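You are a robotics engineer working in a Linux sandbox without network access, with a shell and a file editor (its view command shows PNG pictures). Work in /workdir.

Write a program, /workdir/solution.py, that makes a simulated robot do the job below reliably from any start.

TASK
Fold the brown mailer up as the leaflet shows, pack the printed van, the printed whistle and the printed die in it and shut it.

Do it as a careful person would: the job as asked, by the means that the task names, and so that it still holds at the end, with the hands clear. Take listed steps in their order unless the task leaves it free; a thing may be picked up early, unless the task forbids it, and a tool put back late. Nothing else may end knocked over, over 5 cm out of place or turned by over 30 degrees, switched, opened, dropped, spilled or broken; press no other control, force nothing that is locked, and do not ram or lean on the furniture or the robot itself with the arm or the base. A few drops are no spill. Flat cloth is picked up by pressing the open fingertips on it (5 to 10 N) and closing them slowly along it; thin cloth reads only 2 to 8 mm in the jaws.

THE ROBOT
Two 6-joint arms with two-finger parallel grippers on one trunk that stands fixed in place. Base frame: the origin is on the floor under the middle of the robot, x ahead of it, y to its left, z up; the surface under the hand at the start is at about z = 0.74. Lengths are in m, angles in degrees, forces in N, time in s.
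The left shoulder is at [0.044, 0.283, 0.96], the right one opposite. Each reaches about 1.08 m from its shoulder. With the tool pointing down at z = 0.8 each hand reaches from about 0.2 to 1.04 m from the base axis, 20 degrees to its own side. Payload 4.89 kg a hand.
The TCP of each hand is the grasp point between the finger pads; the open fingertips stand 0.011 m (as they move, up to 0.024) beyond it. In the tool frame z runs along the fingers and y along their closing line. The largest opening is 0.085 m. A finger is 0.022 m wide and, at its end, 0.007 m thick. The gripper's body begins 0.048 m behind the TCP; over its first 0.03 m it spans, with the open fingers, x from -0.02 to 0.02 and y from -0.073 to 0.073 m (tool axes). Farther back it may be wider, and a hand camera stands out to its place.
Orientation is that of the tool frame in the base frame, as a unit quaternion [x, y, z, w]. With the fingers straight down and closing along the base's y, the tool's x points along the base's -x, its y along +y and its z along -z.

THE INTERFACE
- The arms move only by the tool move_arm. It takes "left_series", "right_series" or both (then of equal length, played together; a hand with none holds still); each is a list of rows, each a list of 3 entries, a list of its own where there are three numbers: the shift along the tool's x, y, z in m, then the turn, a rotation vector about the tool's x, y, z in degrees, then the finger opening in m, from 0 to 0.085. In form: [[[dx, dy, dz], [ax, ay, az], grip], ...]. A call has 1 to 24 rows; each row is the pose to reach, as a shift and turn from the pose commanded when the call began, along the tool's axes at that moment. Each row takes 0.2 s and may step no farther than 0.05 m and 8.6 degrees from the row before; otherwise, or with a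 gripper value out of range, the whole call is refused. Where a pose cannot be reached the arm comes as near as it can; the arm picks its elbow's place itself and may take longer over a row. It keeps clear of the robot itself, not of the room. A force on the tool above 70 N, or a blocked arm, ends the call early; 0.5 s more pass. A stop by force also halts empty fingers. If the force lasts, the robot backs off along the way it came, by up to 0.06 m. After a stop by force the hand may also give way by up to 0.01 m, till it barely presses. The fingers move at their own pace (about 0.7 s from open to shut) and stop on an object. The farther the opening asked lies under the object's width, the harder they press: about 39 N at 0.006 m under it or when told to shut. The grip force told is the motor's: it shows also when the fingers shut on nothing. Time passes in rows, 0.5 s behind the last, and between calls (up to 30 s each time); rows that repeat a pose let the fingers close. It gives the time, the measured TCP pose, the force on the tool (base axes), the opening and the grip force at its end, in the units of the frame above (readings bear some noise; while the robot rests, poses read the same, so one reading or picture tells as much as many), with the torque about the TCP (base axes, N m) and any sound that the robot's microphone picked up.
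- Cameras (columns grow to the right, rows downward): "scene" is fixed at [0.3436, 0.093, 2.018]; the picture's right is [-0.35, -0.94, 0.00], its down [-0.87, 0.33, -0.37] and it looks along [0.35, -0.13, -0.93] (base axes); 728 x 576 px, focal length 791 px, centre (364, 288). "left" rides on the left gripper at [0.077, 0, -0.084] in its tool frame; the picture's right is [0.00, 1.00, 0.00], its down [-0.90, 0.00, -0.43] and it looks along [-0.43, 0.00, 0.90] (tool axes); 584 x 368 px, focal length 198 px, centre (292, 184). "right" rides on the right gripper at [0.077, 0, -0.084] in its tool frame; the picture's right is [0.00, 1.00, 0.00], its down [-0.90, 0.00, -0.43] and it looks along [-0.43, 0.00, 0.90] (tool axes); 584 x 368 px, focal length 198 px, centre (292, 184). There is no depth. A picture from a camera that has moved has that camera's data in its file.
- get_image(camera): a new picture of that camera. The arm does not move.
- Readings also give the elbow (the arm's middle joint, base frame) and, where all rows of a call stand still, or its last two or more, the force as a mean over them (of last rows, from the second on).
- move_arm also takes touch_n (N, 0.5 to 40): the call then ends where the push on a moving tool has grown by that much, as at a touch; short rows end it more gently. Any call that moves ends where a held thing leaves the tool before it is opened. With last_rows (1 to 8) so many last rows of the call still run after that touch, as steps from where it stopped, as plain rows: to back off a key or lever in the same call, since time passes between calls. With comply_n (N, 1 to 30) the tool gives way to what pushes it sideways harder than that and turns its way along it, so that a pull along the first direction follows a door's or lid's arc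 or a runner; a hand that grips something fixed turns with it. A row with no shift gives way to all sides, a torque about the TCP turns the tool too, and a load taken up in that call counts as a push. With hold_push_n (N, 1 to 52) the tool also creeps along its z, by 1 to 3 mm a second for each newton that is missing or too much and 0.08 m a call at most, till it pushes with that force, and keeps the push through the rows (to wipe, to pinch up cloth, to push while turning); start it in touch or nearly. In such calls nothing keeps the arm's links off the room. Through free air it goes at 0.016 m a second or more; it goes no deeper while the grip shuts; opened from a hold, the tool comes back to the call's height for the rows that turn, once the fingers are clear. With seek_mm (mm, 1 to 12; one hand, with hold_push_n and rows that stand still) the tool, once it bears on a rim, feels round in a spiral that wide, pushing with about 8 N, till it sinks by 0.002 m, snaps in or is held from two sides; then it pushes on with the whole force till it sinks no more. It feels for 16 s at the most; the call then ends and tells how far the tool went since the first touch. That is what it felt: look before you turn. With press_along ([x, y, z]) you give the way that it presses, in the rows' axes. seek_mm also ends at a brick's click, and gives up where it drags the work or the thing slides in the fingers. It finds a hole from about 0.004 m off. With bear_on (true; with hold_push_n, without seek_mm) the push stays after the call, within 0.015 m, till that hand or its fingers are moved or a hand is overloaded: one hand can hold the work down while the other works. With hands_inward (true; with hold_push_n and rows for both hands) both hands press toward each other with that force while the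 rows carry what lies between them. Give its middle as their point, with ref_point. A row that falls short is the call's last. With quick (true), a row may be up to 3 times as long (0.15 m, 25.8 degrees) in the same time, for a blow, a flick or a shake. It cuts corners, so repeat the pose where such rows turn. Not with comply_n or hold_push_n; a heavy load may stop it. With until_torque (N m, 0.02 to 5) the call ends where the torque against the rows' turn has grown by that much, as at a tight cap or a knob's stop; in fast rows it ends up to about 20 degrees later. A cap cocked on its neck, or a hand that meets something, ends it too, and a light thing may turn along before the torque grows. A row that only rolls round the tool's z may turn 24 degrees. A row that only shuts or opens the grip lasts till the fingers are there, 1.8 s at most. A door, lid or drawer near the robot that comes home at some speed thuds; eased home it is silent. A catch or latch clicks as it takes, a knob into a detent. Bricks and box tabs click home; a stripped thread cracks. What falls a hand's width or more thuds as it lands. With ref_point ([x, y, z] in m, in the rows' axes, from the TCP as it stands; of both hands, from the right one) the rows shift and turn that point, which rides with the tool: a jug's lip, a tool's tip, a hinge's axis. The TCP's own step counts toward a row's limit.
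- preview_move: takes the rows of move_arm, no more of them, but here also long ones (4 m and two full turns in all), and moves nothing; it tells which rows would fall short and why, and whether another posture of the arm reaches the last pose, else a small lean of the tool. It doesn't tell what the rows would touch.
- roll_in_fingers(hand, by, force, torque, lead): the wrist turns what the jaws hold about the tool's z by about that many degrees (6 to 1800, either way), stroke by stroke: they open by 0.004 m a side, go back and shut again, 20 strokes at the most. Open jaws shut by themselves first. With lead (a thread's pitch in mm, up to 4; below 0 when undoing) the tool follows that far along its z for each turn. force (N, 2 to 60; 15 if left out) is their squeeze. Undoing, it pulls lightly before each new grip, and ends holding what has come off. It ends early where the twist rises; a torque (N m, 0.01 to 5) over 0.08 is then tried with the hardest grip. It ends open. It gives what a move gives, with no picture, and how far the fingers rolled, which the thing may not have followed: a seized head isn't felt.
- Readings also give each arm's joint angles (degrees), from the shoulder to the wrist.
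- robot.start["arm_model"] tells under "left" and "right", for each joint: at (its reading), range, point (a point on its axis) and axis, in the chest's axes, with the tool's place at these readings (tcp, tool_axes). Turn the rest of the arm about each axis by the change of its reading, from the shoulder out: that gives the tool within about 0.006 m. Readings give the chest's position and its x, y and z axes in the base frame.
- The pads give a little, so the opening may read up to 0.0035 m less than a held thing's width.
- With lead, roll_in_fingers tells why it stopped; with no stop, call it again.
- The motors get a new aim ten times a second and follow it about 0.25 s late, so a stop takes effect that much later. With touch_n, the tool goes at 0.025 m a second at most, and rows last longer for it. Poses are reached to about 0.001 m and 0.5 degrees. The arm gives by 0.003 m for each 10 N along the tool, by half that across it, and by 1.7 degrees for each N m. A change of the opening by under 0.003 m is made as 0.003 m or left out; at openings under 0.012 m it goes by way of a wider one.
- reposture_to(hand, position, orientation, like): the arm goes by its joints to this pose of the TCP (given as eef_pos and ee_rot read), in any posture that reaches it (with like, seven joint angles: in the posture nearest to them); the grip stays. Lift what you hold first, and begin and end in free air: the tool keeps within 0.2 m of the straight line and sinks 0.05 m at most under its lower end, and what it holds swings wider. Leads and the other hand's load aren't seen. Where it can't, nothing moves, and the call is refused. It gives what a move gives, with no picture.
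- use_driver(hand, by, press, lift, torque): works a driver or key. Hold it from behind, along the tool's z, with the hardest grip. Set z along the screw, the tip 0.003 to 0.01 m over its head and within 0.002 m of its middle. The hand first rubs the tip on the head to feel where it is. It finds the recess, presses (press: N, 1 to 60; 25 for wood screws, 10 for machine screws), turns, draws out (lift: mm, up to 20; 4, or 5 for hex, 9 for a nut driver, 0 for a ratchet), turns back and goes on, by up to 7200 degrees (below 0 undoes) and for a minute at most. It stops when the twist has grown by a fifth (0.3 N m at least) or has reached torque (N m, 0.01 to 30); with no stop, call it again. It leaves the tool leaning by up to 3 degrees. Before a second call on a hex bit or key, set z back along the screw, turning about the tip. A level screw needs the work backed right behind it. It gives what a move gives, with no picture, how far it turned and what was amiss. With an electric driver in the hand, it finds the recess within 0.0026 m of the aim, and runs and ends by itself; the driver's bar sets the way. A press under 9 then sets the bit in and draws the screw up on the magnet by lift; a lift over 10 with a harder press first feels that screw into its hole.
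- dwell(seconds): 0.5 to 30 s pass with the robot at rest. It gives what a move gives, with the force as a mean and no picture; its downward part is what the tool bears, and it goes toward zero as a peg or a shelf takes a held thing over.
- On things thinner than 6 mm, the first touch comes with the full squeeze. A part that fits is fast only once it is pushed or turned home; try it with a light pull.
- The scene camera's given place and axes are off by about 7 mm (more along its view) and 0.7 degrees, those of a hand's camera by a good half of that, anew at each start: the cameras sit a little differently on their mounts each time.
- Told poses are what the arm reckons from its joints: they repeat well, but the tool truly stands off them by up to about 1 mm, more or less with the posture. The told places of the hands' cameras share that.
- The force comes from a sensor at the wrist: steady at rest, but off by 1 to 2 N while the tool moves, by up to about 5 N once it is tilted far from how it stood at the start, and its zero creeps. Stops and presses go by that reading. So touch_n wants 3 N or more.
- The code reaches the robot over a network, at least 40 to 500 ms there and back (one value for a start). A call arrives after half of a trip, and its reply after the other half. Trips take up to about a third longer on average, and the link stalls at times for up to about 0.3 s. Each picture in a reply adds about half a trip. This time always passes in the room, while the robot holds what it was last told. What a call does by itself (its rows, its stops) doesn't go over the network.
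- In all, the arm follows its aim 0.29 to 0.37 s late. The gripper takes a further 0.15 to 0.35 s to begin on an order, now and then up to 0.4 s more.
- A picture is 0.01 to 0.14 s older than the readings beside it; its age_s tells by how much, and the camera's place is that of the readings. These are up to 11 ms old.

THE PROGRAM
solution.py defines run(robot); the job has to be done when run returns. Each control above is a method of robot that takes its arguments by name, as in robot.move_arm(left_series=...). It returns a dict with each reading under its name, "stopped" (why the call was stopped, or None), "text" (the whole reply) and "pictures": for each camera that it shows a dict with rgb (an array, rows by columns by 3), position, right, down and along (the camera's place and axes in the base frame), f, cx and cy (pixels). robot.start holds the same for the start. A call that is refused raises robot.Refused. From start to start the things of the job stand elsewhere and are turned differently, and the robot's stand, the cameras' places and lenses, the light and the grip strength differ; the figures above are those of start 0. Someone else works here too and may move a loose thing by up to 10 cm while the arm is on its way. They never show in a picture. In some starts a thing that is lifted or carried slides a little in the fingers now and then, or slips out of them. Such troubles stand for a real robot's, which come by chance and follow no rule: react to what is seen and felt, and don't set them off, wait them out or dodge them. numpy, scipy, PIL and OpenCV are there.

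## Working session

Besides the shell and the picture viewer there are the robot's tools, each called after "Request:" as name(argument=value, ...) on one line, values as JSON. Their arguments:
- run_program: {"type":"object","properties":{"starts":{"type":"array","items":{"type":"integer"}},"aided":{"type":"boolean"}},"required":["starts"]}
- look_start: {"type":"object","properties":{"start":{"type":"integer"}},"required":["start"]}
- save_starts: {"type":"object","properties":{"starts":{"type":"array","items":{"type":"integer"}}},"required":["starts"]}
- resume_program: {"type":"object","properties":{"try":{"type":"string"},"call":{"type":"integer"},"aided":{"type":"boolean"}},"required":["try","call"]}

Start 0 reads:
clock: 0.0
left_eef_pos: [0.6919, 0.2117, 0.9942]
left_ee_rot: [0.0, 1.0, 0.0, 0.0]
left_wrist_force: [0.0, 0.0, 0.0]
left_ft_torque: [0.0, 0.0, 0.0]
left_grip_width: 0.0851
left_gripper_force: 0.1
left_joint angles: [6.6, 24.4, 0.0, 82.0, 106.4, 90.0, 6.6]
left_elbow: [0.2339, 0.3928, 1.3469]
right_eef_pos: [0.6851, -0.3405, 1.0315]
right_ee_rot: [0.0, 1.0, 0.0, 0.0]
right_wrist_force: [0.0, 0.0, 0.0]
right_ft_torque: [0.0, 0.0, 0.0]
right_grip_width: 0.0851
right_gripper_force: 0.1
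right_joint angles: [-5.0, 18.4, 0.0, 84.9, 103.3, 90.0, -5.0]
right_elbow: [0.1938, -0.425, 1.363]
chest position: [-0.0001, -0.0, 0.96]
chest axes: [[1.0, 0.0, 0.0], [0.0, 1.0, 0.0], [0.0, 0.0, 1.0]]
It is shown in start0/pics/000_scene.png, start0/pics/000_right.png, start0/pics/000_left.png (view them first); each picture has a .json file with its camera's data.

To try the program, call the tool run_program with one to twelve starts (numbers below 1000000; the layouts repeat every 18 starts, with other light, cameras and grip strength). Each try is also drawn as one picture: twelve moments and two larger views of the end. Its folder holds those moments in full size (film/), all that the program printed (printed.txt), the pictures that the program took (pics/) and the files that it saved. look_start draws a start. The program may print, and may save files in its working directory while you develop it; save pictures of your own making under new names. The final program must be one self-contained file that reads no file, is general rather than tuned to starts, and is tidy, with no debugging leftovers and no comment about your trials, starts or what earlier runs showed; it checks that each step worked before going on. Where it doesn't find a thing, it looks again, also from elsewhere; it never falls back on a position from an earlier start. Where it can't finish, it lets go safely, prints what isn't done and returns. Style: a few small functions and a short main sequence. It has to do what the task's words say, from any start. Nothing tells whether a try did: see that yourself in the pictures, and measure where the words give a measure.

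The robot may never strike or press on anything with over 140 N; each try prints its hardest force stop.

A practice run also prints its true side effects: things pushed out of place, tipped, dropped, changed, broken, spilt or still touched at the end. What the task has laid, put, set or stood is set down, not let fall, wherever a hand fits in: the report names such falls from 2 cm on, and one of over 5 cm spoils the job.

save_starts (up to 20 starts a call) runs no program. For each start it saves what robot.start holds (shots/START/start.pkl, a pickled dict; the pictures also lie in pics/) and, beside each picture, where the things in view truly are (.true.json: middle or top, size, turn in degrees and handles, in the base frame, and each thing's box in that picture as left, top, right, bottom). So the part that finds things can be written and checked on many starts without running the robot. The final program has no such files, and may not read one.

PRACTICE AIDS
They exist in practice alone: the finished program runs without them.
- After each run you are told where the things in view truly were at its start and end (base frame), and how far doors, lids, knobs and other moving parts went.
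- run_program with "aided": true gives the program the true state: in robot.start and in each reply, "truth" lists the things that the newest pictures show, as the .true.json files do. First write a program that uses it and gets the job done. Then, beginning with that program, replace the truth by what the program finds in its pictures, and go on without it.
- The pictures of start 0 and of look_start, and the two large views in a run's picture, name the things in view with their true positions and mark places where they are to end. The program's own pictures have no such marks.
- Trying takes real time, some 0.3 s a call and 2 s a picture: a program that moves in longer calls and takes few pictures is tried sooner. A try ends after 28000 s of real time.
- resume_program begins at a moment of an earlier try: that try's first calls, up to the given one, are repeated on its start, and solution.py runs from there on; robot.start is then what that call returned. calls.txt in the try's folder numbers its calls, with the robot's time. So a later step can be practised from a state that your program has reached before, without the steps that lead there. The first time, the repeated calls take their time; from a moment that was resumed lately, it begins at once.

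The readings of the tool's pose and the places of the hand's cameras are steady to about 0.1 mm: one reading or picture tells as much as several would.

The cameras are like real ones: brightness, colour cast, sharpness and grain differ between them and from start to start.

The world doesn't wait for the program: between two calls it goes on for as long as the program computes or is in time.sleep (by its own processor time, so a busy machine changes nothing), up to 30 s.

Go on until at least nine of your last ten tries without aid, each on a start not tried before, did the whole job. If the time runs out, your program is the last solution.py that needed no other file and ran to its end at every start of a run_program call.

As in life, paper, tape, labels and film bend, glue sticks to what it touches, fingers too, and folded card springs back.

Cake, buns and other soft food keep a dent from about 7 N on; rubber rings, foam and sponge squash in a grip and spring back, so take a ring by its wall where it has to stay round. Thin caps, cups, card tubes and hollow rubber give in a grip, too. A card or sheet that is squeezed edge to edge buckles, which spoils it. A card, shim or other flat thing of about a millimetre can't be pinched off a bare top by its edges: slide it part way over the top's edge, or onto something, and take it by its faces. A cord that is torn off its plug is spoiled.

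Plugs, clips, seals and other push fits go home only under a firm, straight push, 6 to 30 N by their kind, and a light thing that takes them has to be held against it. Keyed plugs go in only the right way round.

```bash
cd /workdir && ls -laR . | head -50 && cat start0/pics/*.json; nproc; free -g; python3 -V
```

```text
.:
total 16
drwxr-xr-x  4 agent agent 4096 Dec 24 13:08 .
drwxr-xr-x 22 root  root  4096 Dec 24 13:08 ..
drwxr-xr-x  2 agent agent 4096 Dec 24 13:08 pics
drwxr-xr-x  3 agent agent 4096 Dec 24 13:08 start0

./pics:
total 8
drwxr-xr-x 2 agent agent 4096 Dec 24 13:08 .
drwxr-xr-x 4 agent agent 4096 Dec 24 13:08 ..

./start0:
total 12
drwxr-xr-x 3 agent agent 4096 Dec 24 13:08 .
drwxr-xr-x 4 agent agent 4096 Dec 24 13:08 ..
drwxr-xr-x 2 agent agent 4096 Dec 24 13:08 pics

./start0/pics:
total 1168
drwxr-xr-x 2 agent agent   4096 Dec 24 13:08 .
drwxr-xr-x 3 agent agent   4096 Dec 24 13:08 ..
-rw-r--r-- 1 agent agent    196 Jan  1  1970 000_left.json
-rw-r--r-- 1 agent agent 280043 Jan  1  1970 000_left.png
-rw-r--r-- 1 agent agent    196 Jan  1  1970 000_right.json
-rw-r--r-- 1 agent agent 273199 Jan  1  1970 000_right.png
-rw-r--r-- 1 agent agent    196 Jan  1  1970 000_scene.json
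-rw-r--r-- 1 agent agent 618014 Jan  1  1970 000_scene.png
{"position": [0.6156, 0.2118, 1.0782], "right": [0.0007, 1.0, -0.001], "down": [0.9025, -0.0002, 0.4308], "along": [0.4308, -0.0013, -0.9025], "f": 197.5, "cx": 292.0, "cy": 184.0, "age_s": 0.031}{"position": [0.6078, -0.34, 1.1162], "right": [0.0011, 1.0, -0.0006], "down": [0.9022, -0.0008, 0.4311], "along": [0.4311, -0.0011, -0.9022], "f": 197.5, "cx": 292.0, "cy": 184.0, "age_s": 0.027}{"position": [0.3436, 0.093, 2.018], "right": [-0.3532, -0.9355, 0.0], "down": [-0.8682, 0.3278, -0.3726], "along": [0.3486, -0.1316, -0.928], "f": 791.3, "cx": 364.0, "cy": 288.0, "age_s": 0.089}2
               total        used        free      shared  buff/cache   available
Mem:               3           0           3           0           0           3
Swap:              0           0           0
Python 3.13.15
```

View /workdir/start0/pics/000_scene.png

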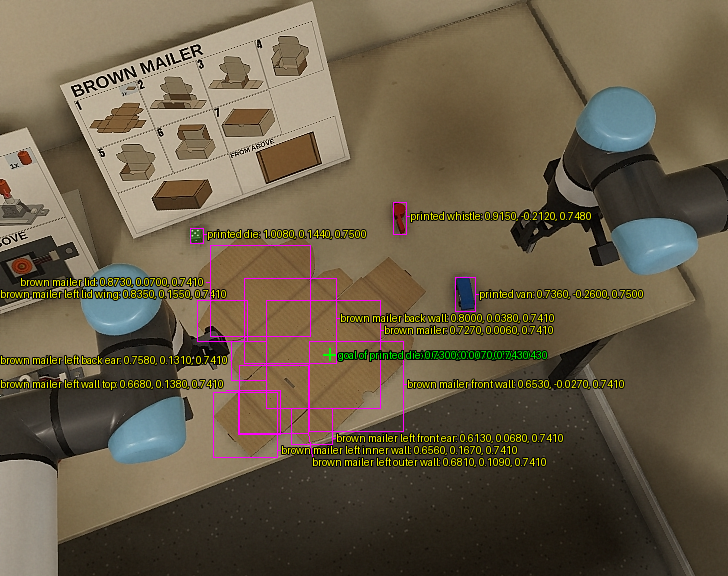

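View /workdir/start0/pics/000_left.png

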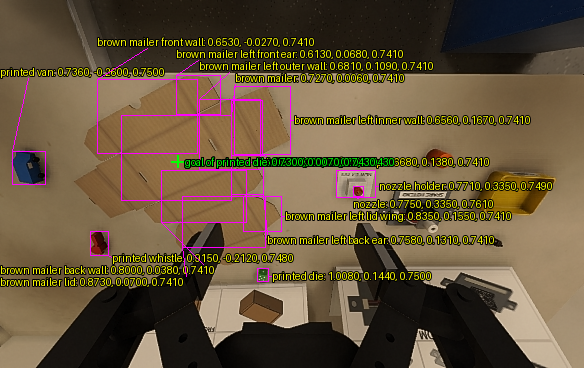

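View /workdir/start0/pics/000_right.png

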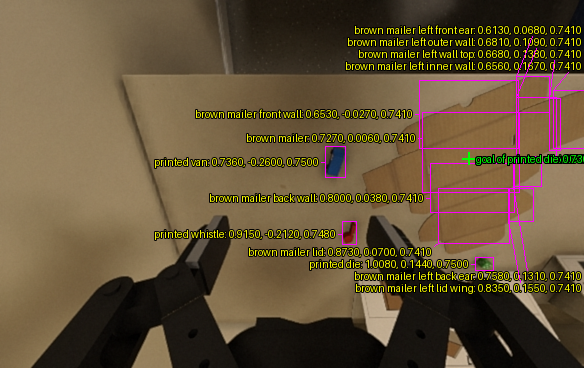

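Request:
save_starts(starts=[0,1,2,3,4,5,6,7,8,9,10,11,12,13,14,15,16,17])

```text
shots/0: start.pkl, pics/000_scene.true.json, pics/000_right.true.json, pics/000_left.true.json
shots/1: start.pkl, pics/000_scene.true.json, pics/000_right.true.json, pics/000_left.true.json
shots/2: start.pkl, pics/000_scene.true.json, pics/000_right.true.json, pics/000_left.true.json
shots/3: start.pkl, pics/000_scene.true.json, pics/000_right.true.json, pics/000_left.true.json
shots/4: start.pkl, pics/000_scene.true.json, pics/000_right.true.json, pics/000_left.true.json
shots/5: start.pkl, pics/000_scene.true.json, pics/000_right.true.json, pics/000_left.true.json
shots/6: start.pkl, pics/000_scene.true.json, pics/000_right.true.json, pics/000_left.true.json
shots/7: start.pkl, pics/000_scene.true.json, pics/000_right.true.json, pics/000_left.true.json
shots/8: start.pkl, pics/000_scene.true.json, pics/000_right.true.json, pics/000_left.true.json
shots/9: start.pkl, pics/000_scene.true.json, pics/000_right.true.json, pics/000_left.true.json
shots/10: start.pkl, pics/000_scene.true.json, pics/000_right.true.json, pics/000_left.true.json
shots/11: start.pkl, pics/000_scene.true.json, pics/000_right.true.json, pics/000_left.true.json
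shots/12: start.pkl, pics/000_scene.true.json, pics/000_right.true.json, pics/000_left.true.json
shots/13: start.pkl, pics/000_scene.true.json, pics/000_right.true.json, pics/000_left.true.json
shots/14: start.pkl, pics/000_scene.true.json, pics/000_right.true.json, pics/000_left.true.json
shots/15: start.pkl, pics/000_scene.true.json, pics/000_right.true.json, pics/000_left.true.json
shots/16: start.pkl, pics/000_scene.true.json, pics/000_right.true.json, pics/000_left.true.json
shots/17: start.pkl, pics/000_scene.true.json, pics/000_right.true.json, pics/000_left.true.json
```

```bash
cd /workdir && ls shots/0 shots/0/pics && cat shots/0/pics/000_scene.true.json; echo; python3 -c "
import pickle,pprint
d=pickle.load(open('shots/0/start.pkl','rb'))
for k,v in d.items():
    if k=='pictures':
        for c,p in v.items(): print(c,{a:(b if a!='rgb' else b.shape) for a,b in p.items()})
    else: print(k, v)
"
```

```text
shots/0:
pics
start.pkl

shots/0/pics:
000_left.json
000_left.png
000_left.true.json
000_right.json
000_right.png
000_right.true.json
000_scene.json
000_scene.png
000_scene.true.json
{"time_s": 0.0, "things": [{"name": "brown mailer", "centre": [0.727, 0.006, 0.741], "size": [0.166, 0.103, 0.003], "yaw": -66.0, "tilt": 0, "foot_top_z": [0.74, 0.743], "box": [266, 300, 380, 408]}, {"name": "printed van", "centre": [0.736, -0.26, 0.75], "size": [0.054, 0.027, 0.02], "yaw": 167.0, "tilt": 0, "foot_top_z": [0.74, 0.76], "box": [455, 277, 475, 311]}, {"name": "brown mailer inside", "top": [0.73, 0.007, 0.743], "size": [0.122, 0.076], "yaw": -66.0}, {"name": "printed whistle", "centre": [0.915, -0.212, 0.748], "size": [0.059, 0.022, 0.017], "yaw": -3.0, "tilt": 0, "foot_top_z": [0.74, 0.757], "box": [393, 202, 406, 234]}, {"name": "printed die", "centre": [1.008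, 0.144, 0.75], "size": [0.02, 0.02, 0.02], "yaw": -16.0, "tilt": 0, "foot_top_z": [0.74, 0.76], "box": [190, 228, 203, 243]}, {"name": "brown mailer left inner wall", "centre": [0.656, 0.167, 0.741], "handles": [[0.647, 0.186, 0.741]], "moves": "turns", "axis": [0.92, 0.4, 0.0], "pivot": [0.667, 0.141, 0.741], "now": -0.0, "shut_open": [90.0, 0.0], "box": [213, 392, 277, 457]}, {"name": "brown mailer left wall top", "centre": [0.668, 0.138, 0.741], "moves": "turns", "axis": [0.92, 0.4, 0.0], "pivot": [0.67, 0.135, 0.741], "now": -0.0, "shut_open": [90.0, 0.0], "box": [238, 390, 280, 434]}, {"name": "brown mailer left outer wall", "centre": [0.681, 0.109, 0.741], "moves": "turns", "axis": [0.92, 0.4, 0.0], "pivot": [0.693, 0.082, 0.741], "now": -0.0, "shut_open": [90.0, 0.0], "box": [239, 365, 308, 433]}, {"name": "brown mailer left back ear", "centre": [0.758, 0.131, 0.741], "handles": [[0.748, 0.145, 0.741]], "moves": "turns", "axis": [0.92, 0.4, 0.0], "pivot": [0.769, 0.111, 0.741], "now": 0.0, "shut_open": [90.0, 0.0], "box": [231, 341, 266, 380]}, {"name": "nozzle", "centre": [0.775, 0.335, 0.761], "size": [0.016, 0.016, 0.034], "yaw": -90.0, "tilt": 0, "foot_top_z": [0.744, 0.778]}, {"name": "nozzle holder", "centre": [0.771, 0.335, 0.749], "size": [0.068, 0.056, 0.018], "yaw": -90.0, "tilt": 0, "foot_top_z": [0.74, 0.758]}, {"name": "brown mailer left lid wing", "centre": [0.835, 0.155, 0.741], "handles": [[0.837, 0.177, 0.741]], "moves": "turns", "axis": [0.92, 0.4, 0.0], "pivot": [0.842, 0.135, 0.741], "now": 0.0, "shut_open": [90.0, 0.0], "box": [197, 300, 247, 341]}, {"name": "brown mailer left front ear", "centre": [0.613, 0.068, 0.741], "handles": [[0.61, 0.085, 0.741]], "moves": "turns", "axis": [0.92, 0.4, 0.0], "pivot": [0.62, 0.046, 0.741], "now": -0.0,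 "shut_open": [90.0, 0.0], "box": [291, 408, 332, 444]}, {"name": "brown mailer back wall", "centre": [0.8, 0.038, 0.741], "moves": "turns", "axis": [0.4, -0.92, 0.0], "pivot": [0.774, 0.026, 0.741], "now": -0.0, "shut_open": [90.0, 0.0], "box": [244, 278, 336, 363]}, {"name": "brown mailer lid", "centre": [0.873, 0.07, 0.741], "moves": "turns", "axis": [0.4, -0.92, 0.0], "pivot": [0.827, 0.05, 0.741], "now": -0.0, "shut_open": [90.0, 0.0], "box": [210, 245, 310, 336]}, {"name": "brown mailer front wall", "centre": [0.653, -0.027, 0.741], "moves": "turns", "axis": [-0.4, 0.92, 0.0], "pivot": [0.679, -0.015, 0.741], "now": 0.0, "shut_open": [90.0, 0.0], "box": [309, 341, 403, 431]}]}
stopped None
text clock: 0.0
left_eef_pos: [0.6919, 0.2117, 0.9942]
left_ee_rot: [0.0, 1.0, 0.0, 0.0]
left_wrist_force: [0.0, 0.0, 0.0]
left_ft_torque: [0.0, 0.0, 0.0]
left_grip_width: 0.0851
left_gripper_force: 0.1
left_joint angles: [6.6, 24.4, 0.0, 82.0, 106.4, 90.0, 6.6]
left_elbow: [0.2339, 0.3928, 1.3469]
right_eef_pos: [0.6851, -0.3405, 1.0315]
right_ee_rot: [0.0, 1.0, 0.0, 0.0]
right_wrist_force: [0.0, 0.0, 0.0]
right_ft_torque: [0.0, 0.0, 0.0]
right_grip_width: 0.0851
right_gripper_force: 0.1
right_joint angles: [-5.0, 18.4, 0.0, 84.9, 103.3, 90.0, -5.0]
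right_elbow: [0.1938, -0.425, 1.363]
chest position: [-0.0001, -0.0, 0.96]
chest axes: [[1.0, 0.0, 0.0], [0.0, 1.0, 0.0], [0.0, 0.0, 1.0]]
clock 0.0
left_eef_pos [0.6919, 0.2117, 0.9942]
left_ee_rot [0.0, 1.0, 0.0, 0.0]
left_wrist_force [0.0, 0.0, 0.0]
left_ft_torque [0.0, 0.0, 0.0]
left_grip_width 0.0851
left_gripper_force 0.1
left_joint angles [6.6, 24.4, 0.0, 82.0, 106.4, 90.0, 6.6]
left_elbow [0.2339, 0.3928, 1.3469]
right_eef_pos [0.6851, -0.3405, 1.0315]
right_ee_rot [0.0, 1.0, 0.0, 0.0]
right_wrist_force [0.0, 0.0, 0.0]
right_ft_torque [0.0, 0.0, 0.0]
right_grip_width 0.0851
right_gripper_force 0.1
right_joint angles [-5.0, 18.4, 0.0, 84.9, 103.3, 90.0, -5.0]
right_elbow [0.1938, -0.425, 1.363]
chest position [-0.0001, -0.0, 0.96]
chest axes [[1.0, 0.0, 0.0], [0.0, 1.0, 0.0], [0.0, 0.0, 1.0]]
scene {'position': array([0.3436, 0.093 , 2.018 ]), 'right': array([-0.3532, -0.9355,  0.    ]), 'down': array([-0.8682,  0.3278, -0.3726]), 'along': array([ 0.3486, -0.1316, -0.928 ]), 'f': 791.3, 'cx': 364.0, 'cy': 288.0, 'age_s': 0.089, 'rgb': (576, 728, 3)}
right {'position': array([ 0.6078, -0.34  ,  1.1162]), 'right': array([ 1.1e-03,  1.0e+00, -6.0e-04]), 'down': array([ 9.022e-01, -8.000e-04,  4.311e-01]), 'along': array([ 0.4311, -0.0011, -0.9022]), 'f': 197.5, 'cx': 292.0, 'cy': 184.0, 'age_s': 0.027, 'rgb': (368, 584, 3)}
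left {'position': array([0.6156, 0.2118, 1.0782]), 'right': array([ 7.e-04,  1.e+00, -1.e-03]), 'down': array([ 9.025e-01, -2.000e-04,  4.308e-01]), 'along': array([ 0.4308, -0.0013, -0.9025]), 'f': 197.5, 'cx': 292.0, 'cy': 184.0, 'age_s': 0.031, 'rgb': (368, 584, 3)}
arm_model {'left': {'at': [6.61, 24.43, 0.0, 81.97, 106.4, 89.97, 6.64], 'range': [[-170.0, 170.0], [-95.0, 112.0], [0.0, 0.0], [2.0, 164.0], [-66.0, 273.0], [-170.0, 170.0], [-175.0, 175.0]], 'point': [[0.06, 0.42, 0.0], [0.0441, 0.2829, 0.0], [0.0441, 0.2829, 0.0], [0.2338, 0.3928, 0.3869], [0.6074, 0.3495, 0.2762], [0.5927, 0.2233, 0.2762], [0.692, 0.2118, 0.1762]], 'axis': [[0.0, 0.0, -1.0], [0.1152, 0.9933, 0.0], [0.0, 0.0, 0.0], [0.1152, 0.9933, 0.0], [-0.1152, -0.9933, 0.0], [0.9933, -0.1152, -0.0002], [0.0002, 0.0004, 1.0]], 'slides': [False, False, False, False, False, False, False], 'tcp': [0.692, 0.2117, 0.0341], 'tool_axes': [[-1.0, -0.0004, 0.0002], [-0.0004, 1.0, -0.0004], [-0.0002, -0.0004, -1.0]]}, 'right': {'at': [-5.01, 18.37, 0.0, 84.88, 103.28, 90.01, -5.0], 'range': [[-170.0, 170.0], [-95.0, 112.0], [0.0, 0.0], [2.0, 164.0], [-66.0, 273.0], [-170.0, 170.0], [-175.0, 175.0]], 'point': [[0.06, -0.42, 0.0], [0.0721, -0.2825, 0.0], [0.0721, -0.2825, 0.0], [0.1941, -0.4247, 0.4033], [0.5742, -0.4581, 0.3135], [0.5853, -0.3316, 0.3135], [0.6849, -0.3403, 0.2135]], 'axis': [[0.0, 0.0, 1.0], [0.0874, 0.9962, 0.0], [0.0, 0.0, 0.0], [0.0874, 0.9962, 0.0], [-0.0874, -0.9962, 0.0], [-0.9962, 0.0874, -0.0004], [0.0004, -0.0003, -1.0]], 'slides': [False, False, False, False, False, False, False], 'tcp': [0.685, -0.3404, 0.0715], 'tool_axes': [[-1.0, 0.0002, -0.0004], [0.0002, 1.0, -0.0003], [0.0004, -0.0003, -1.0]]}}
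```

View /workdir/shots/0/pics/000_scene.png

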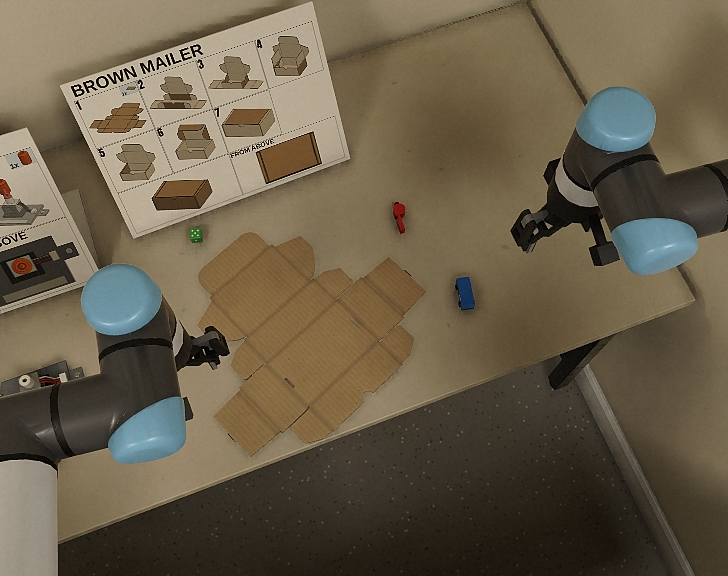

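```bash
cd /workdir && mkdir -p v && python3 -c "
from PIL import Image
im=Image.open('shots/0/pics/000_scene.png')
im.crop((50,0,360,245)).resize((1550,1225),Image.LANCZOS).save('v/leaf.png')
im.crop((180,215,440,470)).resize((1300,1275),Image.LANCZOS).save('v/blank.png')
W=Image.new('RGB',(728*3,576*3))
for k in range(2):
  for i in range(9):
    W.paste(Image.open(f'shots/{k*9+i}/pics/000_scene.png'),(728*(i%3),576*(i//3)))
  W.save(f'v/all{k}.png')
"
```

```text
(no output)
```

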